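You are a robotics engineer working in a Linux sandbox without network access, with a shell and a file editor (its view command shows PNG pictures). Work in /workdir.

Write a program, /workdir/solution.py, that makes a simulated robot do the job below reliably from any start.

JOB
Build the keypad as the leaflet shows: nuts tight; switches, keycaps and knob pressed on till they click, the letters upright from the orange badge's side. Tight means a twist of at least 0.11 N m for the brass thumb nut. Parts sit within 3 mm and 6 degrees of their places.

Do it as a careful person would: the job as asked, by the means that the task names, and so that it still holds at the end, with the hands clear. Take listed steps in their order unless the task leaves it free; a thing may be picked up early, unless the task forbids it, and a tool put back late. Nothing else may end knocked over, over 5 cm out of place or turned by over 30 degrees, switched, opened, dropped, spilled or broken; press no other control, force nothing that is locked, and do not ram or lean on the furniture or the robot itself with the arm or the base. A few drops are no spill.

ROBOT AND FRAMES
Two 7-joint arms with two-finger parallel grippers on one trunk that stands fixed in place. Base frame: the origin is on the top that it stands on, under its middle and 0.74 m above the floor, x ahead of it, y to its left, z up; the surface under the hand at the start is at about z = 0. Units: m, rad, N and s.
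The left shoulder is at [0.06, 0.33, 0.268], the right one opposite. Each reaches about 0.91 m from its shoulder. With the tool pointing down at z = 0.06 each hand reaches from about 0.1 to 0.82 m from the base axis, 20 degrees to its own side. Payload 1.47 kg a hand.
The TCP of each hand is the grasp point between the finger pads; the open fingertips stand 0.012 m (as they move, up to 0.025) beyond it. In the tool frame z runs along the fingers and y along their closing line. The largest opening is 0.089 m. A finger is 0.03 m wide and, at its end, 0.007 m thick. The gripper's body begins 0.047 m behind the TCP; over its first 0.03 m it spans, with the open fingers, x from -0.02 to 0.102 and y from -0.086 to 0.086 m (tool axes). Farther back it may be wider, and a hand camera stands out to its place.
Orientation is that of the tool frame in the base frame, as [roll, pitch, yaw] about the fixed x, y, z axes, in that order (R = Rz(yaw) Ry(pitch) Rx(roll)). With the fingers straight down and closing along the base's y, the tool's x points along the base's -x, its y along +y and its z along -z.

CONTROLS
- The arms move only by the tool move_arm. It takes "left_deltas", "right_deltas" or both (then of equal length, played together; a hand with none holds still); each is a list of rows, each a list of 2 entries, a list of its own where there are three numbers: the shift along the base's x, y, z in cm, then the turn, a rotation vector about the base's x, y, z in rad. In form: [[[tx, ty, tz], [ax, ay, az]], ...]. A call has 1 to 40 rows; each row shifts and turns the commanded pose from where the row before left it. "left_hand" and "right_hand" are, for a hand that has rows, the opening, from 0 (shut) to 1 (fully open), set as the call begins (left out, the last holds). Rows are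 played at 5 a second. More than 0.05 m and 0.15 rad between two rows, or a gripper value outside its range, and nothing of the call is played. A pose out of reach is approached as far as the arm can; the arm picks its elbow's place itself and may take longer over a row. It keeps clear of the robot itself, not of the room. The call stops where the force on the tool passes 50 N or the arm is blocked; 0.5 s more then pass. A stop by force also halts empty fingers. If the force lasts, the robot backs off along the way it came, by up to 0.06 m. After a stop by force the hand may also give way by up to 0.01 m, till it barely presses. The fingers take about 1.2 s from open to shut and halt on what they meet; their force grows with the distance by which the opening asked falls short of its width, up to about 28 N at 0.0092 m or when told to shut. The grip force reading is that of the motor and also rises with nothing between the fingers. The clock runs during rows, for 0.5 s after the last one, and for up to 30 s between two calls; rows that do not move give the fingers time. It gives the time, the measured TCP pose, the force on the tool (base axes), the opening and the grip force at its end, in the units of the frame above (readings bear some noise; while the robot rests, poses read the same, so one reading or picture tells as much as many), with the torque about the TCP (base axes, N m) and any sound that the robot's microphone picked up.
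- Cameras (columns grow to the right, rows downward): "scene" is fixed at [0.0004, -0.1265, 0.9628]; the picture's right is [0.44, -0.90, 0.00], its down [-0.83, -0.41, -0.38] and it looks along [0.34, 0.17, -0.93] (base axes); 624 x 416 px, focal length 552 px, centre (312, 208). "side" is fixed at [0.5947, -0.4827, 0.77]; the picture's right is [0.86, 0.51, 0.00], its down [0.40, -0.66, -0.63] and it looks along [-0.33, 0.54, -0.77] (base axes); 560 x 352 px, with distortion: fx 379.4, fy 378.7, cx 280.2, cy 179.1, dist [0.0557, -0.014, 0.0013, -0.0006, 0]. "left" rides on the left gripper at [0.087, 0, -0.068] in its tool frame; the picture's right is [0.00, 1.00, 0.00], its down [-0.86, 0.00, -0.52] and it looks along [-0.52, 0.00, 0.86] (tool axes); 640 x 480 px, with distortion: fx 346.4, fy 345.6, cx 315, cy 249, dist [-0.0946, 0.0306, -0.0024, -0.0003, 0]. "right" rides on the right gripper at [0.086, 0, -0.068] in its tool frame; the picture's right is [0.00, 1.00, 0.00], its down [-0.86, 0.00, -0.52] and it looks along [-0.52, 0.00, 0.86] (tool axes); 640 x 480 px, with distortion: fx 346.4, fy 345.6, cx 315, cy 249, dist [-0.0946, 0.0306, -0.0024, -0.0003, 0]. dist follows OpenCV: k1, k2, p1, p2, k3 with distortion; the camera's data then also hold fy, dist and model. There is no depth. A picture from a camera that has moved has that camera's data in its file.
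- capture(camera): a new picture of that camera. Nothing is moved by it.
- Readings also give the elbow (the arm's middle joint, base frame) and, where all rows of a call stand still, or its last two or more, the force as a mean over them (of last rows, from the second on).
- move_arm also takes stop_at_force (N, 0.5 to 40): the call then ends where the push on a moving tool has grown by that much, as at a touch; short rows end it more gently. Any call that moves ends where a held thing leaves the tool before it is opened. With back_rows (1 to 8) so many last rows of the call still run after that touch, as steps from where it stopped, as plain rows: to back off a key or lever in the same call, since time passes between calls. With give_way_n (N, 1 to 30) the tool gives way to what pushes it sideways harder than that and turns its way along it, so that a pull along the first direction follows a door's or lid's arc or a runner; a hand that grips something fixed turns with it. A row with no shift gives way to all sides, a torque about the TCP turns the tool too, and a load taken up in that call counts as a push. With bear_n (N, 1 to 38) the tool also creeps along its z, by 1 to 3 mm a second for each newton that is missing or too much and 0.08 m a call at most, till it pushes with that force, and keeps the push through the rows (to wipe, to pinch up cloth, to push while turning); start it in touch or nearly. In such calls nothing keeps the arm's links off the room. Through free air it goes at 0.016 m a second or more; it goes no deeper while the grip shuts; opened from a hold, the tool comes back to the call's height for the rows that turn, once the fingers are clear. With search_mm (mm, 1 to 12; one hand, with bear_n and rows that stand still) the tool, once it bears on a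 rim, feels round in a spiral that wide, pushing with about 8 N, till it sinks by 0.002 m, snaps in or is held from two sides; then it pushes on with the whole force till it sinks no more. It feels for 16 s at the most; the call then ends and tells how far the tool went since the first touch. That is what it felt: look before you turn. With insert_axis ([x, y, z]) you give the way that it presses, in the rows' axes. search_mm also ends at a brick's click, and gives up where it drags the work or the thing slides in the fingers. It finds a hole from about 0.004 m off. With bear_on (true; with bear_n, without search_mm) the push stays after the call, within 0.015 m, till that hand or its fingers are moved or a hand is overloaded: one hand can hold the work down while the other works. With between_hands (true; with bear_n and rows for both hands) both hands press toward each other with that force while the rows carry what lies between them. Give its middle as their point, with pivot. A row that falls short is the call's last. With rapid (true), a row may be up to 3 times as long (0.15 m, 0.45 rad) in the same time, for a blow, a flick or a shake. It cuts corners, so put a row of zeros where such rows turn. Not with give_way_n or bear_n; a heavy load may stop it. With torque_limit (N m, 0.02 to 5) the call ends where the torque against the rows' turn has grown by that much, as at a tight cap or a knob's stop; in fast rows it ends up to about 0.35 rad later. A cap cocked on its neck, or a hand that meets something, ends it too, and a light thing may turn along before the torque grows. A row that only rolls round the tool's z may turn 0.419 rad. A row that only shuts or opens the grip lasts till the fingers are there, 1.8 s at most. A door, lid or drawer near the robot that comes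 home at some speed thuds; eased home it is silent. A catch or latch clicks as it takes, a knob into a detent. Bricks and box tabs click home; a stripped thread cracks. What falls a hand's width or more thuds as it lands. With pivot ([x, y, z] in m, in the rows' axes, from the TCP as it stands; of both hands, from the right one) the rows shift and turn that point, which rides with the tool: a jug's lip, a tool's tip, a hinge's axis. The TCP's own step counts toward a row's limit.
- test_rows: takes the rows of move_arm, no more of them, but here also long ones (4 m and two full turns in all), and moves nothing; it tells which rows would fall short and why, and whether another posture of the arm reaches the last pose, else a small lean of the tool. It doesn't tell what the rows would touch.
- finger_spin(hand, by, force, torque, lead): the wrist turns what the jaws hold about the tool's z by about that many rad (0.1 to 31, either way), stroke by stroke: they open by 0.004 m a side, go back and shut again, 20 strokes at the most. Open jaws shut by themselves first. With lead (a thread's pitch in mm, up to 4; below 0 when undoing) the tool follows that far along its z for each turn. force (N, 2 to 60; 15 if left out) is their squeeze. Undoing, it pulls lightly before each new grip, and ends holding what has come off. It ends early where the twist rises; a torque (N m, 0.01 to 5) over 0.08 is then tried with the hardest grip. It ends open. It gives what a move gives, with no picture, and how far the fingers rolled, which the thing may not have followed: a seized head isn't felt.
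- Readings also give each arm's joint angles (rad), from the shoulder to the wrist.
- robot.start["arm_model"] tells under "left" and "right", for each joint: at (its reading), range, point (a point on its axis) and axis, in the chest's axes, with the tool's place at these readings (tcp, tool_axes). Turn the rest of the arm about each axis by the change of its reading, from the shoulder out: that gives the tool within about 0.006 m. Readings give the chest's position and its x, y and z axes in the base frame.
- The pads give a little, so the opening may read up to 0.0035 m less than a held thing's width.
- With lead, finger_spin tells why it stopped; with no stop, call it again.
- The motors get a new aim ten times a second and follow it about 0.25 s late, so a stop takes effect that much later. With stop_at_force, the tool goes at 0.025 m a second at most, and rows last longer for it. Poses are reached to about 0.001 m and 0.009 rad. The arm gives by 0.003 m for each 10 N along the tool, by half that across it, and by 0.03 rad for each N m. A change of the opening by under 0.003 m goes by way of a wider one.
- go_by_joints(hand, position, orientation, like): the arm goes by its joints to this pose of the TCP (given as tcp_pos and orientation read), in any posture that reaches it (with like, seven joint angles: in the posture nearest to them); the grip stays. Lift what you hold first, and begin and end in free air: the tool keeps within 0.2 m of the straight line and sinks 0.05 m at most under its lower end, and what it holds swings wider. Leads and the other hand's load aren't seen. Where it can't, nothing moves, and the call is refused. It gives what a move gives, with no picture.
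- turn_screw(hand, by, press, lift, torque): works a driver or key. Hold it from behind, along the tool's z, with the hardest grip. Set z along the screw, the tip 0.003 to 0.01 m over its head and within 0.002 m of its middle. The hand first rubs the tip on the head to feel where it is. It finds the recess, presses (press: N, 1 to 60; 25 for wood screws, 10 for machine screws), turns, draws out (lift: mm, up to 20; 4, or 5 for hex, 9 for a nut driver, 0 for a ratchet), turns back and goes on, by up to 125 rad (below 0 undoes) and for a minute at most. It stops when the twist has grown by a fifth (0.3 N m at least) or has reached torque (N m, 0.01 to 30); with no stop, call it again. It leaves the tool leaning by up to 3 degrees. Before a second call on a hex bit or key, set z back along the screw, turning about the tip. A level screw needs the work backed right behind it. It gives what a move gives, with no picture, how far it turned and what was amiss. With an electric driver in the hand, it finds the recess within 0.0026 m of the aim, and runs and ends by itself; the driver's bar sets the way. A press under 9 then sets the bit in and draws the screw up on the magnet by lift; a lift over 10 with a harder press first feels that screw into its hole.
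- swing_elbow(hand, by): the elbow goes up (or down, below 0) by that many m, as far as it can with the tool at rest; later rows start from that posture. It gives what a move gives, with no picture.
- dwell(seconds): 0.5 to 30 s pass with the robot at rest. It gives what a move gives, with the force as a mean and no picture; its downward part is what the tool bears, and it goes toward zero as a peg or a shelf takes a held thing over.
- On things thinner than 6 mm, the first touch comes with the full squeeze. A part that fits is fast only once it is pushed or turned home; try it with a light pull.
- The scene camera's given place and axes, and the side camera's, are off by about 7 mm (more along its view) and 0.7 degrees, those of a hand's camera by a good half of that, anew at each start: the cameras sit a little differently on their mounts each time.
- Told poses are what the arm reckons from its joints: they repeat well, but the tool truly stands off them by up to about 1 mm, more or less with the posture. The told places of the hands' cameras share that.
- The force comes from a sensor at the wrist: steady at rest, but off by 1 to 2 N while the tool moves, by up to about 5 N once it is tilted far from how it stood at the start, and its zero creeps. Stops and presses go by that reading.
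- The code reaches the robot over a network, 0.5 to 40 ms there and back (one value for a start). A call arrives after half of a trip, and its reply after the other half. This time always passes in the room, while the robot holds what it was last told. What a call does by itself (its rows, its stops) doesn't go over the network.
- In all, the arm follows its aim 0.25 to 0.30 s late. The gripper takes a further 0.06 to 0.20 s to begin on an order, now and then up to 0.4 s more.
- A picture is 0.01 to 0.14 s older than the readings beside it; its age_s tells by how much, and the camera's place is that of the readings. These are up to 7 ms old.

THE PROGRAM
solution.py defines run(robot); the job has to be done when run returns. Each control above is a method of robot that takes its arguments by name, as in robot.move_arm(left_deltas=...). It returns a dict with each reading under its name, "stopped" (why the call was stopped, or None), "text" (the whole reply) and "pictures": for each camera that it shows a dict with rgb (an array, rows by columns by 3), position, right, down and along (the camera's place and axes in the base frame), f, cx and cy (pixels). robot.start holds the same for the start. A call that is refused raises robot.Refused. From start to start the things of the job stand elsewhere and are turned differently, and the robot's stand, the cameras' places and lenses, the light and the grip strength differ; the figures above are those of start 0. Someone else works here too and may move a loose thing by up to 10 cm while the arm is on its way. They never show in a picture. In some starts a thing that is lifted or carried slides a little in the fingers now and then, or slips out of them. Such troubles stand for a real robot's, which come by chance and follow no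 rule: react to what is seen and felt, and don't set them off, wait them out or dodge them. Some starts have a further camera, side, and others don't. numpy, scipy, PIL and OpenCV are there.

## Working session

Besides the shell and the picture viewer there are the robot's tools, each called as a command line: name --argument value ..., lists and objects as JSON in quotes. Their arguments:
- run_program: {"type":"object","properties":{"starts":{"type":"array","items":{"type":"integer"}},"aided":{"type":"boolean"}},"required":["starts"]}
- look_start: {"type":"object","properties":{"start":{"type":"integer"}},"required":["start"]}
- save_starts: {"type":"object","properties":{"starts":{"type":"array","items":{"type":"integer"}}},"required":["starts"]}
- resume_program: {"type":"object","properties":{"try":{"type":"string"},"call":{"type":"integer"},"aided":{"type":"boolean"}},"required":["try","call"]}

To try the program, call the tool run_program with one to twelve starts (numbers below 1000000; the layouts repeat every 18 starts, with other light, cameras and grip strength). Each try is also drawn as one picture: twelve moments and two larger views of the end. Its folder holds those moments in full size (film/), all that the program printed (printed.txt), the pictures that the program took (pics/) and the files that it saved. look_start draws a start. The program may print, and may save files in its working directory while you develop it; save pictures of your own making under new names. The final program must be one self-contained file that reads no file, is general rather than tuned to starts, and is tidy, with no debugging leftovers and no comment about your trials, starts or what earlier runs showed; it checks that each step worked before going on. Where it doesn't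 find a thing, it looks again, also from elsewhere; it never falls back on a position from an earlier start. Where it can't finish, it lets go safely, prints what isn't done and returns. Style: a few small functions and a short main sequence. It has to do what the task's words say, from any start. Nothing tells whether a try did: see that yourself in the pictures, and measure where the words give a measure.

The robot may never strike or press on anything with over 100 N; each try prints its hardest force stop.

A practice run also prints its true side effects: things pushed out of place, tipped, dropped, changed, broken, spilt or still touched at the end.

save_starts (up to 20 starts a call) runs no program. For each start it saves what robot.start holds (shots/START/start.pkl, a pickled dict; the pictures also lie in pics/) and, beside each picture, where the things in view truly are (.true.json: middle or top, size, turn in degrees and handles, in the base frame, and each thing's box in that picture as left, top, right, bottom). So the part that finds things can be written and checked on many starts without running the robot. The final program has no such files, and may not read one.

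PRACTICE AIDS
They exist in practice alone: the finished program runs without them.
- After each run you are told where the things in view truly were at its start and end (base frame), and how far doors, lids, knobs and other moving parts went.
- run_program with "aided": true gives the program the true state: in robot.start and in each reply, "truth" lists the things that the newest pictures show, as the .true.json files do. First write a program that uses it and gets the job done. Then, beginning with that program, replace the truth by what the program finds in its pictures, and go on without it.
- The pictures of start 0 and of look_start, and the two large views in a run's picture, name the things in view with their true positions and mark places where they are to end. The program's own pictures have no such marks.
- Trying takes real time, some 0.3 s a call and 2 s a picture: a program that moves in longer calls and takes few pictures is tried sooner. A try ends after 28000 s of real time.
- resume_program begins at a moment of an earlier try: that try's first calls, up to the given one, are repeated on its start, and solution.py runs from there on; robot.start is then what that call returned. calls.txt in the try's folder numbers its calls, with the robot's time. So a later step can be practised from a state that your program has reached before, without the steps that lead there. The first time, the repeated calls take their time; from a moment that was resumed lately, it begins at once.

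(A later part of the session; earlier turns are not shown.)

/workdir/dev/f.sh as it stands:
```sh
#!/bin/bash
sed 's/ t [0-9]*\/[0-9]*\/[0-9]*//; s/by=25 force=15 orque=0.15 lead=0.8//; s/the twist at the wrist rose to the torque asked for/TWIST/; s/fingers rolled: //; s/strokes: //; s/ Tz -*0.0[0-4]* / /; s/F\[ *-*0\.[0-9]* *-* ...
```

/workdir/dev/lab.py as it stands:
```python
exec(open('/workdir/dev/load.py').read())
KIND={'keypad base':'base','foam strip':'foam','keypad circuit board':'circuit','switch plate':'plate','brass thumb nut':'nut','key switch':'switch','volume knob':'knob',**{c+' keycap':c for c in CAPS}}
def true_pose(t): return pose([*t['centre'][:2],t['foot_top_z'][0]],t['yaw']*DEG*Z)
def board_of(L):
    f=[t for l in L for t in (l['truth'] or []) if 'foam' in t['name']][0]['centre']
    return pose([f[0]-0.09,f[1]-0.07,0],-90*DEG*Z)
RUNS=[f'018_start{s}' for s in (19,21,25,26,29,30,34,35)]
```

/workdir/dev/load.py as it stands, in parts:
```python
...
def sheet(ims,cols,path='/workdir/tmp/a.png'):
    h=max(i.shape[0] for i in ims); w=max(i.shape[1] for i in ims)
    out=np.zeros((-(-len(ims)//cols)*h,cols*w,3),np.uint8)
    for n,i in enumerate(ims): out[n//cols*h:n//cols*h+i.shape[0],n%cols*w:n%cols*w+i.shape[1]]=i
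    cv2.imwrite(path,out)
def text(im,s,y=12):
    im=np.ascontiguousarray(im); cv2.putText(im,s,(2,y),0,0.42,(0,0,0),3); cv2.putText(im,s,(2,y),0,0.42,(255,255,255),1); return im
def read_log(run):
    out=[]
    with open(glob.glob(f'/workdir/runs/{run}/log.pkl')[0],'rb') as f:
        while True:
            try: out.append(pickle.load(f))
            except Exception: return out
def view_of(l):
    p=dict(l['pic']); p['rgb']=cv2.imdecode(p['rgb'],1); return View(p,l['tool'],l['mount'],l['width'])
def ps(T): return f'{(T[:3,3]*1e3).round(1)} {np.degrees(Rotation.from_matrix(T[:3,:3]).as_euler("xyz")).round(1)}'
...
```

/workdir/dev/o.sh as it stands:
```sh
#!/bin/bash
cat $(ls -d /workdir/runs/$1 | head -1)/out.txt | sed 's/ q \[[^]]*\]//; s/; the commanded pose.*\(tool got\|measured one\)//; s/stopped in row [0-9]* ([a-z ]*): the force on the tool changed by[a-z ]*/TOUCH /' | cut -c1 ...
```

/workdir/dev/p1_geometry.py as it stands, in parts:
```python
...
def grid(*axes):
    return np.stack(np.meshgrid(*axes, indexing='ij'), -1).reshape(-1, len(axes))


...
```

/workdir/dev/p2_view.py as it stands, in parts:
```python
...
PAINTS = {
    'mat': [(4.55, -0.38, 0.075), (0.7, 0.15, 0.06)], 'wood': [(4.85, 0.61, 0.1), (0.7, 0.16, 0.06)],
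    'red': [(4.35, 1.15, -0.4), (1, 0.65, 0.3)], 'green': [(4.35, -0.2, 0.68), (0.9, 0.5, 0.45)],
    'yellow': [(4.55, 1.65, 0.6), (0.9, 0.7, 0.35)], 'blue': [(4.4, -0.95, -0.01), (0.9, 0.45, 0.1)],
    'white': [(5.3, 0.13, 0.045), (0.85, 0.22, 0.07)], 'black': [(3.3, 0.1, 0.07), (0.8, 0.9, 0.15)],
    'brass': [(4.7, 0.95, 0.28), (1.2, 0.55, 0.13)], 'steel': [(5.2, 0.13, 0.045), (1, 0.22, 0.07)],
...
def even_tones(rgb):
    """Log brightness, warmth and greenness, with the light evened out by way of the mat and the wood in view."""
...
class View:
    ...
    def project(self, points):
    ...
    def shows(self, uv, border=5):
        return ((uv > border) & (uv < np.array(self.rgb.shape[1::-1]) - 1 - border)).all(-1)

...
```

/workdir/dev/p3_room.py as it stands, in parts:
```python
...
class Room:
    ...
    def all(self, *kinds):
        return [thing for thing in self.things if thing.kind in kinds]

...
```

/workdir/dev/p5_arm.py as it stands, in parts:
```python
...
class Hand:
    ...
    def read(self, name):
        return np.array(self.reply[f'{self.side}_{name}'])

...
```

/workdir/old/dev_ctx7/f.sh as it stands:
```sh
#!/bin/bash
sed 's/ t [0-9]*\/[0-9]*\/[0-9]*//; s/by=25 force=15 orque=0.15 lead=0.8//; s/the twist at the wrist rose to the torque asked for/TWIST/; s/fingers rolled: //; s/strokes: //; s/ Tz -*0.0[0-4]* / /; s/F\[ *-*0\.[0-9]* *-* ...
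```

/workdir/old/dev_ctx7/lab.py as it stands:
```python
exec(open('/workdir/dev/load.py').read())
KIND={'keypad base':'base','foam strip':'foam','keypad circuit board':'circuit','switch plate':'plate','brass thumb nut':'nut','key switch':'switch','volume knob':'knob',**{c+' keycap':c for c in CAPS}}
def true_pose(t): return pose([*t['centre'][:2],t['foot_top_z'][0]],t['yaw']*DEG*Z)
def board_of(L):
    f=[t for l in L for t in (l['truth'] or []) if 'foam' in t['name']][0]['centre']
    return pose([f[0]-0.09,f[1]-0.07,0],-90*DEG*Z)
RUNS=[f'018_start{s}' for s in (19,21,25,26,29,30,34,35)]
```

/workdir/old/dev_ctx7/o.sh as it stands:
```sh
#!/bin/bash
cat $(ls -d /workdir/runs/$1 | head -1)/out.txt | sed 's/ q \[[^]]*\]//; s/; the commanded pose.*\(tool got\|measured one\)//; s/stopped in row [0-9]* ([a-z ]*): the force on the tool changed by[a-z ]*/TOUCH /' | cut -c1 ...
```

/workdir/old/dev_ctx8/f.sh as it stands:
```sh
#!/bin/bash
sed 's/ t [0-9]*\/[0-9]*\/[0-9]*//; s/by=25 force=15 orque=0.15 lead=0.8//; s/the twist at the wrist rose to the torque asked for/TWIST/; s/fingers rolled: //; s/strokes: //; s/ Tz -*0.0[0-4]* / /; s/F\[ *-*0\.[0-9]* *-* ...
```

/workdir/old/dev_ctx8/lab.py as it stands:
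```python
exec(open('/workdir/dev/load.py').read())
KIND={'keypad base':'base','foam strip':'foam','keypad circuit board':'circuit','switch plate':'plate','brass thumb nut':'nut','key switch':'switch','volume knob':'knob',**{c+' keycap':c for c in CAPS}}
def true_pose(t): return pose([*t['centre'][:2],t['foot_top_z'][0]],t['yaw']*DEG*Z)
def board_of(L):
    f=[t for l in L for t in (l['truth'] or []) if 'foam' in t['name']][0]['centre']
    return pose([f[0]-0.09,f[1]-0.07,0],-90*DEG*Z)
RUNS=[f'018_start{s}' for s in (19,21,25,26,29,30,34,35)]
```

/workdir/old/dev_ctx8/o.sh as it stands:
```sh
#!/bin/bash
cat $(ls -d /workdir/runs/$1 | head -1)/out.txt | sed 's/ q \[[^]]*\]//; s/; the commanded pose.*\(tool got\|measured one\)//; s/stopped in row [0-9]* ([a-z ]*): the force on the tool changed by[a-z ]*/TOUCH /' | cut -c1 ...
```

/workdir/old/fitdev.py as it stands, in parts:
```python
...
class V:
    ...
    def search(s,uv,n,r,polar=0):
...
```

View /workdir/tmp/a.png

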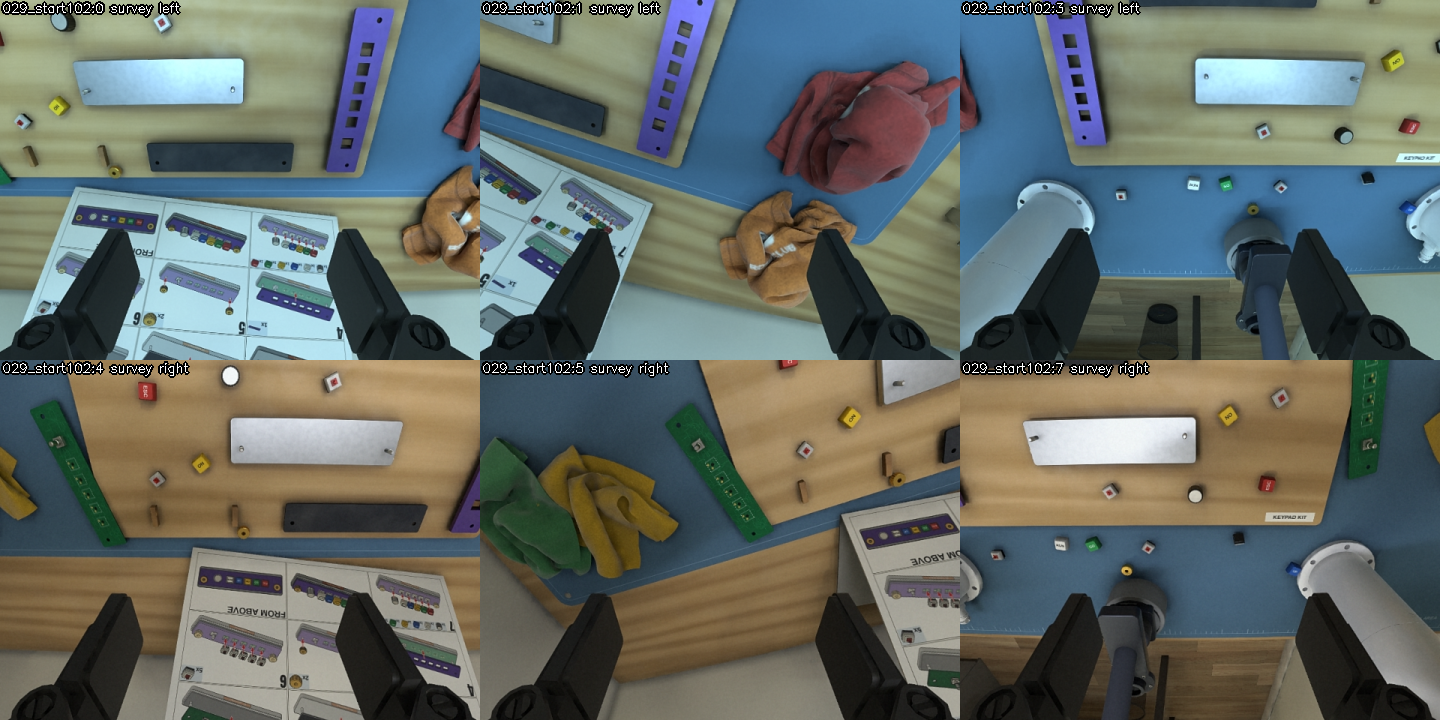

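```bash
cd /workdir && cat > tmp/c1.py <<'E'
exec(open('/workdir/dev/lab.py').read()) if False else None
import sys; sys.path.insert(0,'/workdir/dev')
from load import *
L=read_log('029_start102')
print([k for k,T in L[8]['things']])
for k,T in L[8]['things']:
    if k in('board','leaflet'): print(k,ps(T))
for i in range(8):
    v=view_of(L[i]); rgb=v.rgb
    tones = np.log(rgb + 6) @ np.float32([[1 / 3, 1, -0.5], [1 / 3, 0, 1], [1 / 3, -1, -0.5]])
    e=even_tones(rgb)
    pts={'wood':[0.3,0.15,0.008],'mat':[0.13,0.12,0], 'wood2':[0.3,-0.15,0.008],'mat2':[0.13,-0.12,0],'base':[0.265,0,0.019]}
    out=''
    for n,p in pts.items():
        uv=v.project(np.array(p,float))
        if v.shows(uv): u,w=uv.astype(int); out+=f' {n} raw{tones[w-2:w+3,u-2:u+3].mean((0,1)).round(2)} ev{e[w-2:w+3,u-2:u+3].mean((0,1)).round(2)}'
    print(i,out)
E
python3 tmp/c1.py
```

```text
['stand', 'columns', 'board', 'leaflet', 'base', 'circuit', 'cloth', 'cloth', 'yellow', 'red', 'white', 'nut', 'switch', 'switch', 'nut', 'blue', 'knob', 'switch', 'green', 'switch']
board [ 556.5 -449.    -0. ] [  0.  -0. -92.]
leaflet [ 688.3 -451.4    0. ] [  0.  -0. -89.]
0  wood raw[4.83 0.22 0.14] ev[4.49 0.15 0.13] wood2 raw[4.97 0.55 0.33] ev[4.46 0.47 0.33] base raw[ 5.39 -0.38  0.06] ev[ 4.55 -0.4   0.07]
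1  wood raw[4.89 0.19 0.15] ev[4.76 0.11 0.15]
2  wood raw[4.89 0.19 0.14] ev[4.93 0.17 0.15] mat raw[ 4.69 -0.83  0.12] ev[ 4.55 -0.87  0.11]
3  wood raw[4.92 0.17 0.13] ev[4.64 0.13 0.13] mat raw[ 4.67 -0.82  0.12] ev[ 4.47 -0.88  0.1 ] wood2 raw[4.9  0.43 0.26] ev[4.46 0.39 0.27] mat2 raw[ 4.75 -0.84  0.12] ev[ 4.48 -1.    0.11] base raw[ 5.43 -0.32  0.09] ev[ 4.56 -0.37  0.08]
4  wood raw[4.88 0.53 0.08] ev[4.83 0.62 0.1 ] wood2 raw[4.62 0.55 0.08] ev[4.82 0.59 0.09] base raw[ 5.31 -0.06 -0.  ] ev[5.39 0.05 0.03]
5  wood2 raw[4.86 0.49 0.08] ev[4.87 0.6  0.1 ]
6  wood2 raw[4.89 0.49 0.07] ev[4.81 0.62 0.1 ] mat2 raw[ 4.68 -0.48  0.06] ev[ 4.57 -0.38  0.08]
7  wood raw[4.87 0.53 0.09] ev[4.83 0.62 0.11] mat raw[ 4.56 -0.49  0.06] ev[ 4.56 -0.39  0.07] wood2 raw[4.7  0.5  0.06] ev[4.78 0.61 0.09] mat2 raw[ 4.55 -0.47  0.06] ev[ 4.56 -0.37  0.08] base raw[ 5.52 -0.02  0.01] ev[5.51 0.11 0.04]
```

```bash
cd /workdir && ls shots | head -50 | tr '\n' ' '; cat > tmp/c2.py <<'E'
import sys; sys.path.insert(0,'/workdir/dev')
from load import *
M=np.float32([[1 / 3, 1, -0.5], [1 / 3, 0, 1], [1 / 3, -1, -0.5]])
G=np.float32([PAINTS[paint][0] for paint in ('mat', 'wood')])
def cast_of(rgb):
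    off=(np.log(rgb[::10,::10]+6)@M).reshape(-1,3)-G[:,None]
    casts=np.float32(grid([0],np.arange(-0.9,0.9,0.05),np.arange(-0.4,0.4,0.025)))
    counts=(np.abs(off[:,None]-casts[:,None])<np.float32((1.2,0.1,0.04))).all(-1).sum(-1)
    i=counts.prod(0).argmax(); c=casts[i]
    sel=(np.abs(off-c)<(1.2,0.12,0.05)).all(-1)
    return off[sel].mean(0),counts[:,i]/off.shape[1]
rows=[]
for d in sorted(glob.glob('/workdir/runs/02[05789]_*')+glob.glob('/workdir/runs/018_*')):
    if not os.path.exists(d+'/log.pkl'): continue
    seen=set(); out=''
    with open(d+'/log.pkl','rb') as f:
        for _ in range(8):
            try: l=pickle.load(f)
            except Exception: break
            if l['cam'] in seen: continue
            seen.add(l['cam']); c,n=cast_of(view_of(l).rgb); rows.append(np.r_[c,n]); 
            if abs(c[1])>0.25 or abs(c[2])>0.08 or abs(c[0])>0.5: print(d[14:],l['cam'],c.round(2),n.round(2))
R=np.array(rows); print(len(R),R.mean(0),R.std(0),R.min(0),R.max(0))
E
python3 tmp/c2.py
```

```text
0 1 10 11 12 13 14 15 16 17 2 3 4 5 59 6 66 7 70 8 9 029_start102 left [ 0.1  -0.44  0.04] [0.13 0.33]
98 [-0.115  0.029 -0.004  0.163  0.335] [0.122 0.08  0.014 0.035 0.039] [-0.359 -0.435 -0.045  0.082  0.232] [0.208 0.207 0.039 0.227 0.422]
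```

save_starts --starts '[1000,1001,1002,1003,1004,1005,1006,1007,1008,1009,1010,1011,1012,1013,1014,1015,1016,1017,1018,1019]'

```text
shots/1000: start.pkl, pics/000_scene.true.json, pics/000_right.true.json, pics/000_left.true.json, pics/000_side.true.json
shots/1001: start.pkl, pics/000_scene.true.json, pics/000_right.true.json, pics/000_left.true.json, pics/000_side.true.json
shots/1002: start.pkl, pics/000_scene.true.json, pics/000_right.true.json, pics/000_left.true.json, pics/000_side.true.json
shots/1003: start.pkl, pics/000_scene.true.json, pics/000_right.true.json, pics/000_left.true.json, pics/000_side.true.json
shots/1004: start.pkl, pics/000_scene.true.json, pics/000_right.true.json, pics/000_left.true.json, pics/000_side.true.json
shots/1005: start.pkl, pics/000_scene.true.json, pics/000_right.true.json, pics/000_left.true.json, pics/000_side.true.json
shots/1006: start.pkl, pics/000_scene.true.json, pics/000_right.true.json, pics/000_left.true.json, pics/000_side.true.json
shots/1007: start.pkl, pics/000_scene.true.json, pics/000_right.true.json, pics/000_left.true.json, pics/000_side.true.json
shots/1008: start.pkl, pics/000_scene.true.json, pics/000_right.true.json, pics/000_left.true.json, pics/000_side.true.json
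shots/1009: start.pkl, pics/000_scene.true.json, pics/000_right.true.json, pics/000_left.true.json, pics/000_side.true.json
shots/1010: start.pkl, pics/000_scene.true.json, pics/000_right.true.json, pics/000_left.true.json, pics/000_side.true.json
shots/1011: start.pkl, pics/000_scene.true.json, pics/000_right.true.json, pics/000_left.true.json, pics/000_side.true.json
shots/1012: start.pkl, pics/000_scene.true.json, pics/000_right.true.json, pics/000_left.true.json, pics/000_side.true.json
shots/1013: start.pkl, pics/000_scene.true.json, pics/000_right.true.json, pics/000_left.true.json, pics/000_side.true.json
shots/1014: start.pkl, pics/000_scene.true.json, pics/000_right.true.json, pics/000_left.true.json, pics/000_side.true.json
shots/1015: start.pkl, pics/000_scene.true.json, pics/000_right.true.json, pics/000_left.true.json, pics/000_side.true.json
shots/1016: start.pkl, pics/000_scene.true.json, pics/000_right.true.json, pics/000_left.true.json, pics/000_side.true.json
shots/1017: start.pkl, pics/000_scene.true.json, pics/000_right.true.json, pics/000_left.true.json, pics/000_side.true.json
shots/1018: start.pkl, pics/000_scene.true.json, pics/000_right.true.json, pics/000_left.true.json, pics/000_side.true.json
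shots/1019: start.pkl, pics/000_scene.true.json, pics/000_right.true.json, pics/000_left.true.json, pics/000_side.true.json
```

save_starts --starts '[1020,1021,1022,1023,1024,1025,1026,1027,1028,1029,1030,1031,1032,1033,1034,1035,1036,1037,1038,1039]'

```text
shots/1020: start.pkl, pics/000_scene.true.json, pics/000_right.true.json, pics/000_left.true.json, pics/000_side.true.json
shots/1021: start.pkl, pics/000_scene.true.json, pics/000_right.true.json, pics/000_left.true.json, pics/000_side.true.json
shots/1022: start.pkl, pics/000_scene.true.json, pics/000_right.true.json, pics/000_left.true.json, pics/000_side.true.json
shots/1023: start.pkl, pics/000_scene.true.json, pics/000_right.true.json, pics/000_left.true.json, pics/000_side.true.json
shots/1024: start.pkl, pics/000_scene.true.json, pics/000_right.true.json, pics/000_left.true.json, pics/000_side.true.json
shots/1025: start.pkl, pics/000_scene.true.json, pics/000_right.true.json, pics/000_left.true.json, pics/000_side.true.json
shots/1026: start.pkl, pics/000_scene.true.json, pics/000_right.true.json, pics/000_left.true.json, pics/000_side.true.json
shots/1027: start.pkl, pics/000_scene.true.json, pics/000_right.true.json, pics/000_left.true.json, pics/000_side.true.json
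shots/1028: start.pkl, pics/000_scene.true.json, pics/000_right.true.json, pics/000_left.true.json, pics/000_side.true.json
shots/1029: start.pkl, pics/000_scene.true.json, pics/000_right.true.json, pics/000_left.true.json, pics/000_side.true.json
shots/1030: start.pkl, pics/000_scene.true.json, pics/000_right.true.json, pics/000_left.true.json, pics/000_side.true.json
shots/1031: start.pkl, pics/000_scene.true.json, pics/000_right.true.json, pics/000_left.true.json, pics/000_side.true.json
shots/1032: start.pkl, pics/000_scene.true.json, pics/000_right.true.json, pics/000_left.true.json, pics/000_side.true.json
shots/1033: start.pkl, pics/000_scene.true.json, pics/000_right.true.json, pics/000_left.true.json, pics/000_side.true.json
shots/1034: start.pkl, pics/000_scene.true.json, pics/000_right.true.json, pics/000_left.true.json, pics/000_side.true.json
shots/1035: start.pkl, pics/000_scene.true.json, pics/000_right.true.json, pics/000_left.true.json, pics/000_side.true.json
shots/1036: start.pkl, pics/000_scene.true.json, pics/000_right.true.json, pics/000_left.true.json, pics/000_side.true.json
shots/1037: start.pkl, pics/000_scene.true.json, pics/000_right.true.json, pics/000_left.true.json, pics/000_side.true.json
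shots/1038: start.pkl, pics/000_scene.true.json, pics/000_right.true.json, pics/000_left.true.json, pics/000_side.true.json
shots/1039: start.pkl, pics/000_scene.true.json, pics/000_right.true.json, pics/000_left.true.json, pics/000_side.true.json
```

save_starts --starts '[1040,1041,1042,1043,1044,1045,1046,1047,1048,1049,1050,1051,1052,1053,1054,1055,1056,1057,1058,1059]'

```text
shots/1040: start.pkl, pics/000_scene.true.json, pics/000_right.true.json, pics/000_left.true.json, pics/000_side.true.json
shots/1041: start.pkl, pics/000_scene.true.json, pics/000_right.true.json, pics/000_left.true.json, pics/000_side.true.json
shots/1042: start.pkl, pics/000_scene.true.json, pics/000_right.true.json, pics/000_left.true.json, pics/000_side.true.json
shots/1043: start.pkl, pics/000_scene.true.json, pics/000_right.true.json, pics/000_left.true.json, pics/000_side.true.json
shots/1044: start.pkl, pics/000_scene.true.json, pics/000_right.true.json, pics/000_left.true.json, pics/000_side.true.json
shots/1045: start.pkl, pics/000_scene.true.json, pics/000_right.true.json, pics/000_left.true.json, pics/000_side.true.json
shots/1046: start.pkl, pics/000_scene.true.json, pics/000_right.true.json, pics/000_left.true.json, pics/000_side.true.json
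shots/1047: start.pkl, pics/000_scene.true.json, pics/000_right.true.json, pics/000_left.true.json, pics/000_side.true.json
shots/1048: start.pkl, pics/000_scene.true.json, pics/000_right.true.json, pics/000_left.true.json, pics/000_side.true.json
shots/1049: start.pkl, pics/000_scene.true.json, pics/000_right.true.json, pics/000_left.true.json, pics/000_side.true.json
shots/1050: start.pkl, pics/000_scene.true.json, pics/000_right.true.json, pics/000_left.true.json, pics/000_side.true.json
shots/1051: start.pkl, pics/000_scene.true.json, pics/000_right.true.json, pics/000_left.true.json, pics/000_side.true.json
shots/1052: start.pkl, pics/000_scene.true.json, pics/000_right.true.json, pics/000_left.true.json, pics/000_side.true.json
shots/1053: start.pkl, pics/000_scene.true.json, pics/000_right.true.json, pics/000_left.true.json, pics/000_side.true.json
shots/1054: start.pkl, pics/000_scene.true.json, pics/000_right.true.json, pics/000_left.true.json, pics/000_side.true.json
shots/1055: start.pkl, pics/000_scene.true.json, pics/000_right.true.json, pics/000_left.true.json, pics/000_side.true.json
shots/1056: start.pkl, pics/000_scene.true.json, pics/000_right.true.json, pics/000_left.true.json, pics/000_side.true.json
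shots/1057: start.pkl, pics/000_scene.true.json, pics/000_right.true.json, pics/000_left.true.json, pics/000_side.true.json
shots/1058: start.pkl, pics/000_scene.true.json, pics/000_right.true.json, pics/000_left.true.json, pics/000_side.true.json
shots/1059: start.pkl, pics/000_scene.true.json, pics/000_right.true.json, pics/000_left.true.json, pics/000_side.true.json
```

save_starts --starts '[1060,1061,1062,1063,1064,1065,1066,1067,1068,1069,1070,1071,1072,1073,1074,1075,1076,1077,1078,102]'

```text
shots/1060: start.pkl, pics/000_scene.true.json, pics/000_right.true.json, pics/000_left.true.json, pics/000_side.true.json
shots/1061: start.pkl, pics/000_scene.true.json, pics/000_right.true.json, pics/000_left.true.json, pics/000_side.true.json
shots/1062: start.pkl, pics/000_scene.true.json, pics/000_right.true.json, pics/000_left.true.json, pics/000_side.true.json
shots/1063: start.pkl, pics/000_scene.true.json, pics/000_right.true.json, pics/000_left.true.json, pics/000_side.true.json
shots/1064: start.pkl, pics/000_scene.true.json, pics/000_right.true.json, pics/000_left.true.json, pics/000_side.true.json
shots/1065: start.pkl, pics/000_scene.true.json, pics/000_right.true.json, pics/000_left.true.json, pics/000_side.true.json
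shots/1066: start.pkl, pics/000_scene.true.json, pics/000_right.true.json, pics/000_left.true.json, pics/000_side.true.json
shots/1067: start.pkl, pics/000_scene.true.json, pics/000_right.true.json, pics/000_left.true.json, pics/000_side.true.json
shots/1068: start.pkl, pics/000_scene.true.json, pics/000_right.true.json, pics/000_left.true.json, pics/000_side.true.json
shots/1069: start.pkl, pics/000_scene.true.json, pics/000_right.true.json, pics/000_left.true.json, pics/000_side.true.json
shots/1070: start.pkl, pics/000_scene.true.json, pics/000_right.true.json, pics/000_left.true.json, pics/000_side.true.json
shots/1071: start.pkl, pics/000_scene.true.json, pics/000_right.true.json, pics/000_left.true.json, pics/000_side.true.json
shots/1072: start.pkl, pics/000_scene.true.json, pics/000_right.true.json, pics/000_left.true.json, pics/000_side.true.json
shots/1073: start.pkl, pics/000_scene.true.json, pics/000_right.true.json, pics/000_left.true.json, pics/000_side.true.json
shots/1074: start.pkl, pics/000_scene.true.json, pics/000_right.true.json, pics/000_left.true.json, pics/000_side.true.json
shots/1075: start.pkl, pics/000_scene.true.json, pics/000_right.true.json, pics/000_left.true.json, pics/000_side.true.json
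shots/1076: start.pkl, pics/000_scene.true.json, pics/000_right.true.json, pics/000_left.true.json, pics/000_side.true.json
shots/1077: start.pkl, pics/000_scene.true.json, pics/000_right.true.json, pics/000_left.true.json, pics/000_side.true.json
shots/1078: start.pkl, pics/000_scene.true.json, pics/000_right.true.json, pics/000_left.true.json, pics/000_side.true.json
shots/102: start.pkl, pics/000_scene.true.json, pics/000_right.true.json, pics/000_left.true.json, pics/000_side.true.json
```

```bash
cd /workdir && cat > tmp/c3.py <<'E'
import sys; sys.path.insert(0,'/workdir/dev')
from load import *
M=np.float32([[1 / 3, 1, -0.5], [1 / 3, 0, 1], [1 / 3, -1, -0.5]])
G=np.float32([PAINTS[paint][0] for paint in ('mat', 'wood')])
def cast_of(rgb):
    off=(np.log(rgb[::10,::10]+6)@M).reshape(-1,3)-G[:,None]
    casts=np.float32(grid([0],np.arange(-0.9,0.9,0.05),np.arange(-0.4,0.4,0.025)))
    counts=(np.abs(off[:,None]-casts[:,None])<np.float32((1.6,0.1,0.04))).all(-1).sum(-1)
    i=counts.prod(0).argmax(); c=casts[i]
    sel=(np.abs(off-c)<(1.6,0.12,0.05)).all(-1)
    return off[sel].mean(0),counts[:,i]/off.shape[1]
rows=[];names=[];ims=[]
for s in list(range(1000,1079))+[102]:
    st=pickle.load(open(f'/workdir/shots/{s}/start.pkl','rb'))
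    for cam in ('left','right'):
        p=st['pictures'][cam]; rgb=np.float32(p['rgb']); c,n=cast_of(rgb)
        g=rgb.mean(2); lap=cv2.Laplacian(g,-1); noise=np.median(np.abs(lap)); 
        gr=np.hypot(cv2.Sobel(g,-1,1,0),cv2.Sobel(g,-1,0,1)); g2=cv2.GaussianBlur(g,(0,0),2); gr2=np.hypot(cv2.Sobel(g2,-1,1,0),cv2.Sobel(g2,-1,0,1))
        rows.append(np.r_[c,n,noise,np.percentile(gr,99.5)/np.percentile(gr2,99.5),(rgb.max(2)>252).mean(),p['f'],p.get('dist',[0])[0],rgb.shape[1]]); names.append(f'{s}{cam[0]}'); ims.append(p['rgb'])
R=np.array(rows); print('bright warm green nmat nwood noise sharp sat f k1 w'); 
for q in (0,2,10,50,90,98,100): print(q,np.percentile(R,q,axis=0))
pick=[]
for k,sg in ((0,1),(0,-1),(1,1),(1,-1),(2,1),(2,-1),(5,1),(6,-1),(7,1)):
    o=np.argsort(-sg*R[:,k]); print(k,sg,[(names[i],round(R[i,k],2)) for i in o[:5]]); pick.append(next(i for i in o if i not in pick and not names[i].startswith('102l')))
sheet([text(cv2.resize(ims[i][:,:,::-1],(400,300),interpolation=cv2.INTER_AREA),names[i]) for i in pick],3)
E
python3 tmp/c3.py
```

```text
bright warm green nmat nwood noise sharp sat f k1 w
0 [ -0.545  -0.442  -0.047   0.078   0.066   1.667   1.731   0.    346.4    -0.095 640.   ]
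2 [ -0.436  -0.101  -0.042   0.09    0.155   1.667   1.807   0.    346.4    -0.095 640.   ]
10 [ -0.348  -0.042  -0.025   0.101   0.185   2.      1.919   0.    346.4    -0.095 640.   ]
50 [ -0.21    0.045  -0.004   0.119   0.236   3.333   2.293   0.    346.4    -0.095 640.   ]
90 [ -0.05    0.115   0.014   0.146   0.303   4.7     2.708   0.006 346.4    -0.095 640.   ]
98 [  0.069   0.173   0.026   0.164   0.348   5.667   2.891   0.021 346.4    -0.095 640.   ]
100 [  0.25    0.608   0.039   0.433   0.41    6.      3.035   0.047 346.4    -0.095 640.   ]
0 1 [('1007l', np.float64(0.25)), ('1053l', np.float64(0.13)), ('1045l', np.float64(0.11)), ('1063l', np.float64(0.07)), ('1064l', np.float64(0.05))]
0 -1 [('1004r', np.float64(-0.54)), ('1039l', np.float64(-0.49)), ('1020r', np.float64(-0.44)), ('1056l', np.float64(-0.44)), ('1058r', np.float64(-0.43))]
1 1 [('1007l', np.float64(0.61)), ('1008r', np.float64(0.18)), ('1004r', np.float64(0.18)), ('1014l', np.float64(0.18)), ('1043r', np.float64(0.15))]
1 -1 [('102l', np.float64(-0.44)), ('1021r', np.float64(-0.17)), ('1040r', np.float64(-0.11)), ('1022l', np.float64(-0.1)), ('1058r', np.float64(-0.09))]
2 1 [('1026r', np.float64(0.04)), ('102l', np.float64(0.04)), ('1052r', np.float64(0.03)), ('1067l', np.float64(0.03)), ('1042r', np.float64(0.02))]
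2 -1 [('1017r', np.float64(-0.05)), ('1007l', np.float64(-0.05)), ('1022l', np.float64(-0.04)), ('1015l', np.float64(-0.04)), ('1077l', np.float64(-0.04))]
5 1 [('1076l', np.float64(6.0)), ('1052l', np.float64(5.67)), ('1033r', np.float64(5.67)), ('1032l', np.float64(5.67)), ('1069l', np.float64(5.67))]
6 -1 [('1063r', np.float64(1.73)), ('1054r', np.float64(1.76)), ('1070r', np.float64(1.78)), ('1034l', np.float64(1.8)), ('1067r', np.float64(1.82))]
7 1 [('1017r', np.float64(0.05)), ('1064r', np.float64(0.03)), ('1016r', np.float64(0.03)), ('1033r', np.float64(0.02)), ('1074r', np.float64(0.02))]
```

View /workdir/tmp/a.png

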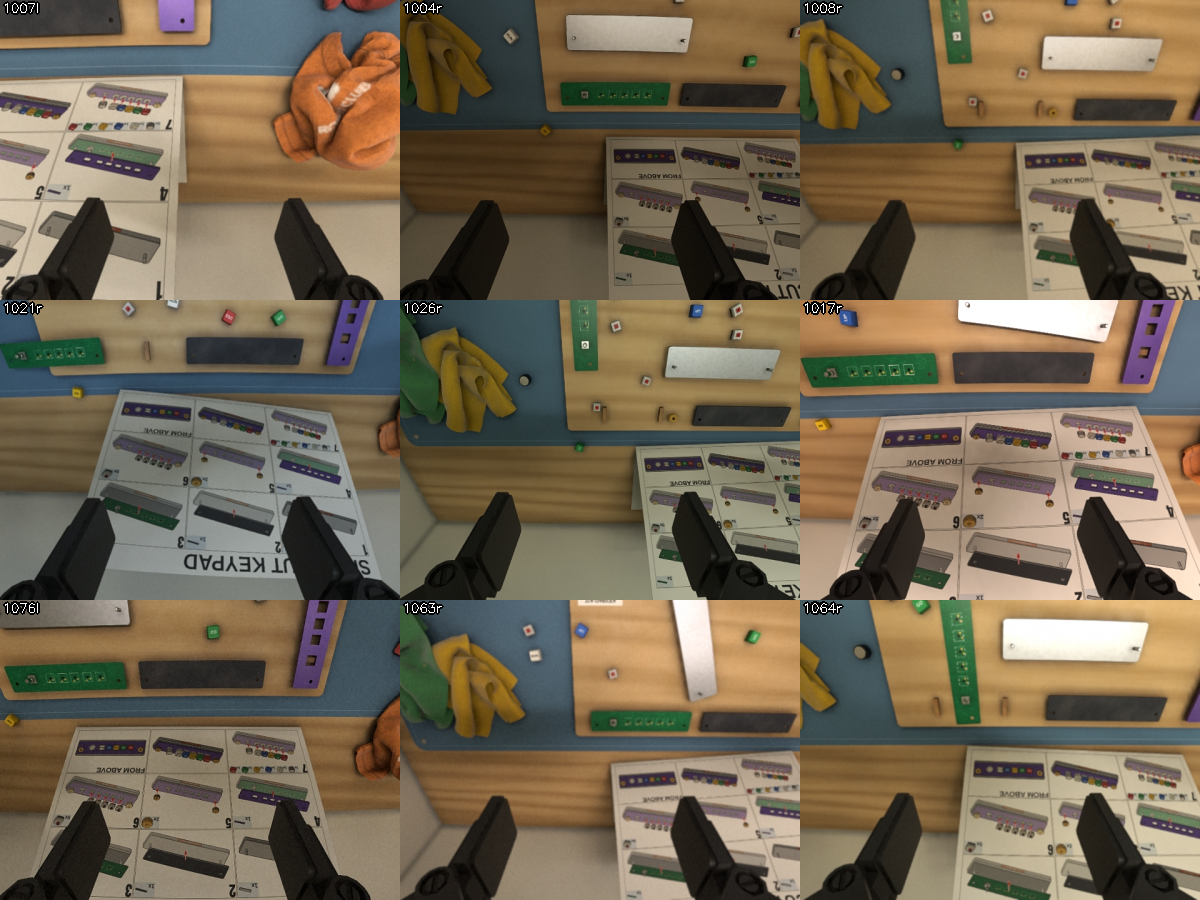

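```bash
cd /workdir && dev/o.sh 029_start101 | dev/f.sh 190 | awk '/== STEP plate/{p=1} p' | head -90 | grep -v ' go '
```

```text
== STEP plate call 103 t 243
 inspect plate pic 34 share 0.95 col 1.35 [335.9 187.7 17.4] yaw -0.0 tilt 0.1 ERR [ 0.9 -0.3 -0.1] dy -0.0 tt 0
 GRASP plate left hold [-0. -0. 23.5] w 42
 follow plate pic 35 share 0.98 moved [ 0. -0.2 0.2] [ 0. 0. -0.] ERR [ 0.9 -0.5 0.1] dy -0.1 tt 0
 #110 mo l [335.9 187.8 60.4] y-180 l-0 _hand=0.551 w 48.8 
 #111 mo l [335.7 187.8 40.9] y-180 l-0 force=4 w 48.8 
 follow plate pic 36 share 0.90 moved [ 0.1 0.1 -0.1] [-0. 0. 0.] ERR [ 1. -0.4 0. ] dy -0.0 tt 0
 #113 mo l [335.7 187.8 41. ] y-180 l-0 _hand=0.337 w 42.0 
 #114 mo l [335.9 188.1 90.8] y-180 l-0 force=7 F[ 0.2 -0.1 -1. ] w 42.0 
 #116 mo l [ 346.2 -103.3 97.8] y-92 l0 F[-0.3 0.6 -1.1] w 42.0 
 bring plate pic 37 share 0.89 moved [ 0.1 -0. -0.1] [-0.2 0. -0.1] ERR [0.2 0.1 0.8] dy -0.1 tt 0
 #118 mo l [245.1 -98.9 98.9] y-92 l0 w 42.0 
 bring plate pic 38 share 0.88 moved [ 0.1 -0. -0.1] [-0.2 -0. -0.1] ERR [ 0.1 -0.5 0.9] dy -0.1 tt 0
 #120 mo l [ 296.7 -100.8 98. ] y-92 l0 w 42.0 
 #121 mo l [ 297.1 -101.1 65.8] y-92 l0 w 42.0 
 #122 mo l [ 296.8 -100.9 67.2] y-92 l0 w 42.0 
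 #123 mo l [ 296.9 -102.4 66.3] y-92 l-0 w 42.0 
 #124 mo l [ 296.9 -102.4 58.7] y-92 l-0 force=4 w 42.0 TOUCH 
 FASTEN lay_on gap 17.8 -> 10.2 False
 #125 mo l [ 296.8 -102.4 109.1] y-92 l-0 force=7 w 42.0 
 #127 mo l [ 347.1 -103.6 98.6] y-92 l0 w 42.0 
 bring plate pic 39 share 0.91 moved [-0. -0. -0.] [ 0. -0. 0.] ERR [ 0.1 -0.2 0.6] dy -0.2 tt 0
 #129 mo l [246.2 -99.4 98.3] y-92 l-0 w 42.0 
 bring plate pic 40 share 0.88 moved [ 0. -0. 0.] [-0.1 -0. 0. ] ERR [0.2 0. 0.3] dy -0.2 tt 0
 #131 mo l [ 296.7 -101. 98.9] y-92 l0 w 42.0 
 #132 mo l [ 297.1 -101.3 66.7] y-92 l-0 w 42.0 
 #133 mo l [ 296.9 -101.9 65.7] y-92 l-0 w 42.0 
 #134 mo l [ 295.9 -102. 66.3] y-92 l-0 w 42.0 
 #135 mo l [ 296.4 -101.6 48.5] y-92 l-0 force=4 w 42.0 
 FASTEN lay_on gap 18.0 -> 0.2 True
 #136 mo l [ 296.4 -101.6 48.6] y-92 l-0 _hand=0.551 w 48.8 
 #137 mo l [ 296.4 -101.9 98.8] y-92 l-0 force=7 w 48.8 
 #138 mo l [ 296.4 -101.9 98.7] y-92 l-0 _hand=1.0 w 88.8 
 confirm plate pic 41 share 0.95 moved [-0.2 0.3 0.2] [-0.3 0.1 -0.1] ERR [ 0.4 -0.6 0.5] dy -0.1 tt 0
== STEP switch call 139 t 330
 inspect switch pic 43 share 0.87 col 0.68 [ 231.1 -160.7 8.7] yaw 36.5 tilt 0.0 ERR [ 0.1 -0.7 0.6] dy -0.5 tt 0
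 GRASP switch right hold [ 0. 0. 29.8] w 14
 follow switch pic 44 share 0.87 moved [0.5 0.6 0. ] [0. 0. 0.3] ERR [0.2 0. 0.6] dy -0.2 tt 0
 #147 mo r [ 231.4 -160.7 58. ] y-233 l-0 _hand=0.242 w 21.6 
 #148 mo r [ 231. -159.9 39. ] y-233 l-0 force=4 w 21.6 
 follow switch pic 45 share 0.75 moved [-0.3 0.1 0. ] [-0. -0. -0.1] ERR [-0.1 -0.1 0.6] dy -0.3 tt 0
 #150 mo r [ 230.9 -160. 37.9] y-233 l-0 _hand=0.028 w 14.4 
 #151 mo r [ 231.4 -159.7 88.6] y-233 l-0 force=7 w 14.4 
 bring switch pic 46 share 0.77 moved [ 0. -0. 0.9] [ 0. 0.5 -0.2] ERR [ 0.4 -0.2 0.1] dy -0.4 tt 0
 #154 mo r [ 294.1 -159.8 104.4] y88 l-0 w 14.4 
 #155 mo r [ 294.4 -159.7 64.1] y88 l-0 w 14.4 
 #156 mo r [ 293.6 -160.5 65.3] y88 l-0 w 14.4 
 #157 mo r [ 294.2 -159.7 64. ] y88 l-1 w 14.4 
 #158 mo r [ 293.7 -159.8 54.5] y88 l-1 force=7 F[-0.2 0.2 1.1] w 14.4 TOUCH ['heard: snap']
 #159 mo r [ 294. -159.7 54.6] y88 l-1 force=15 w 14.4 TOUCH ['heard: pop']
 FASTEN press_on gap 9.3 -> -0.1 False
 #160 mo r [ 293.5 -160.5 104.9] y88 l-1 force=7 w 14.4 ['heard: snap']
 bring switch pic 47 share 0.74 moved [0. 0. 0.] [ 0.2 -0.3 -0.6] ERR [-0.6 0.4 -0. ] dy -0.8 tt 1
Trying again: the base no longer lies as it did.
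 #164 mo r [300. 49.9 57.3] y90 l0 w 14.4 
 #165 mo r [299.9 50.4 41.5] y90 l-0 force=3 F[-0.3 -0.3 1.2] w 14.4 TOUCH ['heard: pop']
 #166 mo r [299.8 50.4 41.5] y90 l-0 _hand=0.241 w 21.6 
 #167 mo r [299.5 49.9 91.5] y90 l-0 force=7 w 21.6 
 #168 mo r [299.6 50.1 91.7] y90 l-0 _hand=1.0 w 88.8 
 inspect base pic 49 share 0.72 col -0.30 [ 297.2 -100.7 3.7] yaw 87.9 tilt 3.7 ERR [ 0.4 0.3 -5.1] dy -0.1 tt 0
 SHIFT base [ 297.2 -100.7 3.7] yaw 87.9 tilt 3.7
 inspect nut pic 51 share 0.82 col 0.91 [362.9 -80.8 7.7] yaw 15.1 tilt 0.0 ERR [-0.1 0.2 -1. ] dy 0.0 tt 0
 GRASP nut right hold [-4.5 0. 27.2] w 18
 follow nut pic 52 share 0.84 moved [0.1 0.5 0. ] [ 0. -0. 0.2] ERR [-0.1 0.7 -1. ] dy 0.0 tt 0
 #179 mo r [364.9 -88.8 54. ] y-255 l-5 _hand=0.278 w 24.4 
 #180 mo r [364.2 -86.8 34.4] y-255 l-5 force=4 w 24.4 
 follow nut pic 53 share 0.83 moved [-0.2 0. 0.1] [-0. -0. -0.] ERR [-0.3 0.7 0.1] dy 0.0 tt 0
 #182 mo r [364.4 -86.9 34.4] y-255 l-5 _hand=0.064 w 17.2 
 #183 mo r [365.6 -89.3 84.5] y-255 l-5 force=7 w 17.2 
 #185 mo r [370.1 1.6 54.1] y90 l-5 w 17.2 
 #186 mo r [369.6 3.5 34.4] y90 l-5 force=3 F[-0.4 -0.4 1.1] w 17.2 TOUCH 
 #187 mo r [369.5 3.5 34.3] y90 l-5 _hand=0.272 w 23.6 
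```

```bash
cd /workdir && cat > dev/snaps.py <<'E'
import sys,glob,re,collections
C=collections.Counter()
for pat in sys.argv[1:]:
  for d in sorted(glob.glob(f'/workdir/runs/{pat}*')):
    step=None
    for l in open(d+'/out.txt'):
        if l.startswith('== STEP'): step=l.split()[2]; step='cap' if step in('red','green','yellow','blue','white') else step
        m=re.search(r"heard: ([^']*)",l)
        if m:
            how='search' if 'ch_mm' in l else 'f15' if 'force=15' in l else 'f7touch' if 'force=7' in l and 'stopped in' in l else 'f7free' if 'force=7' in l else 'grip' if '_hand=' in l else 'other'
            C[step,how,m.group(1)]+=1
            if 'pop' in l: print(d[14:],step,l.split()[0],how,m.group(1))
for k in sorted(C): print(k,C[k])
E
python3 dev/snaps.py 020 025 027 028 029
```

```text
020_start39 switch #223 other pop
020_start41 switch #418 other pop
020_start41 switch #486 other pop
020_start41 switch #553 other pop
020_start43 switch #206 grip pop
020_start47 switch #331 grip pop
028_start87 switch #256 f15 pop
029_start101 switch #159 f15 pop
029_start101 switch #165 other pop
029_start93 switch #196 f15 pop
029_start96 switch #654 f15 pop
029_start96 switch #661 f15 pop
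029_start97 switch #301 f15 pop
029_start97 switch #310 f15 pop
('cap', 'f15', 'snap') 5
('cap', 'f7touch', 'snap') 8
('cap', 'other', 'snap') 1
('cap', 'other', 'snap, snap') 1
('cap', 'search', 'snap') 74
('knob', 'f7touch', 'snap') 10
('knob', 'search', 'snap') 7
('switch', 'f15', 'pop') 7
('switch', 'f7free', 'snap') 6
('switch', 'f7touch', 'snap') 82
('switch', 'grip', 'pop') 2
('switch', 'other', 'pop') 5
('switch', 'other', 'snap') 1
('switch', 'search', 'snap') 20
```

```bash
cd /workdir && dev/o.sh 029_start93 | dev/f.sh 170 | grep -v ' go ' | grep -B22 -A8 'does not go into' | head -60; echo; dev/o.sh 029_start97 | dev/f.sh 170 | grep -v ' go ' | grep -B14 -A3 'no longer lies' | head -40
```

```text
 #431 mo r [328.8 -64. 55.3] y76 l0 force=7 F[-0.5 -0.5 1.1] w 14.5 TOUCH 
 #432 mo r [329.2 -64.1 54.5] y77 l-0 ear_n=12 ch_mm=3 w 14.5 stopped in row 3 (right hand): it sank and bears again, or is held from two ['the right tool went since the 
 #433 mo r [329.4 -63.8 55. ] y77 l-0 force=15 F[-0.9 -0.3 1.8] w 14.5 TOUCH 
 FASTEN press_on gap 9.4 -> 1.2 False
 #434 mo r [328.8 -63.6 104.1] y77 l-0 force=7 w 14.5 
 bring switch pic 130 share 0.78 moved [ 0.1 0. -0.5] [ 0. -0. 0.2] ERR [-0.1 0.3 -0.5] dy -0.5 tt 1
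 #437 mo r [328.1 -64.5 104.3] y76 l1 w 14.5 
 #438 mo r [328.5 -64.3 63.8] y76 l0 w 14.5 
 #439 mo r [328.8 -63.6 54.6] y76 l0 force=7 w 14.5 TOUCH 
 #440 mo r [328.3 -63.2 54.6] y76 l1 ear_n=12 ch_mm=3 w 14.5 stopped in row 3 (right hand): it sank and bears again, or is held from two ['the right tool went since the f
 #441 mo r [328.4 -63.4 54.6] y76 l1 force=15 w 14.5 TOUCH 
 FASTEN press_on gap 9.5 -> 0.3 False
 #442 mo r [327.9 -63.2 104.4] y76 l1 force=7 F[-0.1 0.2 -1.8] w 14.5 ['heard: snap']
 bring switch pic 131 share 0.74 moved [ 0. -0.1 -0.1] [-0.1 -0.3 0.2] ERR [ 0.4 -0. -0.1] dy -0.1 tt 0
Trying again: the base no longer lies as it did.
 DROP switch at [269.8 -10. 57.7] yaw 90.3 tilt 1.0 in ['approach', 'set_down']
 #446 mo r [270. -13.6 87.5] y-270 l-0 _hand=0.253 w 22.4 
 #447 mo r [270. -13.6 87.5] y-270 l-0 _hand=0.028 w 2.7 
```

```bash
cd /workdir && for r in 028_start87 029_start96 029_start93; do echo "## $r"; dev/o.sh $r 500| dev/f.sh 260 | grep -v ' go ' | grep -B3 -A12 'heard: pop' | grep -v 'bring\|^ #[0-9]* mo . \[[^]]*\] y[-0-9]* l[-0-9]* w [0-9.]* $' | sed 's/stopped in row 3 (right hand)://; s/the right tool went since the first touch//' | head -34; done
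```

```text
## 028_start87
 #255 mo l [313.8 -9.5 55.4] y90 l-1 force=7 w 14.4 TOUCH ['heard: snap']
 #256 mo l [313.7 -9.6 55.3] y90 l-1 force=15 w 14.4 TOUCH ['heard: pop']
 FASTEN press_on gap 9.9 -> 0.1 False
 #257 mo l [314.7 -11.3 59. ] y90 l-1 force=7 F[-0.3 0.3 6.4] w 14.4 TOUCH 
 #258 mo l [314.9 -11.7 58.9] y-270 l-1 force=15 F[ 0.1 -0.4 10.6] w 14.4 
 #259 mo l [314.8 -11.8 59.3] y-270 l-0 _hand=0.241 w 21.5 
 #260 mo l [312.1 -8.5 102.1] y-270 l-1 force=7 w 21.5 
Trying again: the part is stuck.
 #261 mo l [312.2 -8.6 102.2] y-270 l-1 _hand=1.0 w 88.9 
 inspect base pic 66 share 0.76 col 0.69 [314. -0.7 7.9] yaw -89.8 tilt 0.3 ERR [ 0. 0.2 -0.8] dy 0.2 tt 0
 inspect switch pic 66 share 0.90 col 0.12 [314. -8.6 28. ] yaw -178.8 tilt 21.7 ERR [0.1 0.4 0.3] dy 0.2 tt 22
 inspect switch pic 68 share 0.69 col 0.10 [314.2 -8.3 29.5] yaw -178.8 tilt 19.4 ERR [0.1 0.3 1.9] dy 0.2 tt 22
 SHIFT switch [314.2 -8.3 29.5] yaw -178.8 tilt 19.4
 GRASP switch left hold [-4.4 -0. 27.3] w 14
## 029_start96
 #653 mo r [315.9 -80. 55.1] y89 l-0 force=7 F[0.1 2. 0.9] w 14.5 TOUCH ['heard: snap']
 #654 mo r [315.8 -80.2 55.1] y89 l-1 force=15 w 14.5 TOUCH ['heard: pop']
 FASTEN press_on gap 10.0 -> -0.6 False
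 #655 mo r [315.5 -80.9 105.2] y89 l-1 force=7 w 14.5 
 #660 mo r [315.6 -80.5 55.3] y90 l-1 force=7 F[0.3 1.9 0.6] Tz 0.06 w 14.5 TOUCH ['heard: snap']
 #661 mo r [315.4 -80.9 55.4] y90 l-1 force=15 F[-0.4 0.7 1.3] w 14.5 TOUCH ['heard: pop']
 FASTEN press_on gap 8.9 -> -0.3 False
 #662 mo r [315.5 -82.2 105.1] y90 l-1 force=7 w 14.5 
 #668 mo r [315.6 -81. 55.3] y89 l-1 force=7 w 14.5 TOUCH 
 #669 mo r [315.4 -81. 55.3] y89 l-1 ear_n=12 ch_mm=3 w 14.5  it sank and bears again, or is held from two [': [-0.0001, 0.0, 0.0]']
 #670 mo r [315.7 -80.7 55.3] y89 l-1 force=15 w 14.5 TOUCH 
 FASTEN press_on gap 10.1 -> -0.4 False
 #671 mo r [315. -81.2 105.1] y89 l-1 force=7 w 14.5 
## 029_start93
 #195 mo l [ 284.5 -158.4 54.7] y81 l-0 force=7 F[0.8 0.9 1.1] w 14.5 TOUCH ['heard: snap']
 #196 mo l [ 284.8 -158.8 55.2] y81 l-0 force=15 F[0.5 1.6 2.1] w 14.5 TOUCH ['heard: pop']
 FASTEN press_on gap 10.1 -> 1.6 False
 #197 mo l [ 284. -158.1 104.6] y81 l-0 force=7 w 14.5 
 #204 mo l [ 284. -157.8 54.6] y-9 l-1 force=7 F[1.1 0.9 0.7] w 14.5 TOUCH 
 #205 mo l [ 284.7 -158. 54.4] y-9 l0 ear_n=12 ch_mm=3 F[0. 1.3 0.8] w 14.5 stopped in row 3 (left hand): it sank and bears again, or is held from two ['the left tool went since the first touch: [0.0008, -0.0003, -0.0001]']
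 #206 mo l [ 284.8 -158.5 54.4] y-9 l0 force=15 F[0.1 1.5 1. ] w 14.5 TOUCH 
 FASTEN press_on gap 9.9 -> 0.6 False
 #207 mo l [ 284.4 -158.5 104.8] y-9 l0 force=7 F[ 0.8 0.8 -1.1] w 14.5 ['heard: snap']
```

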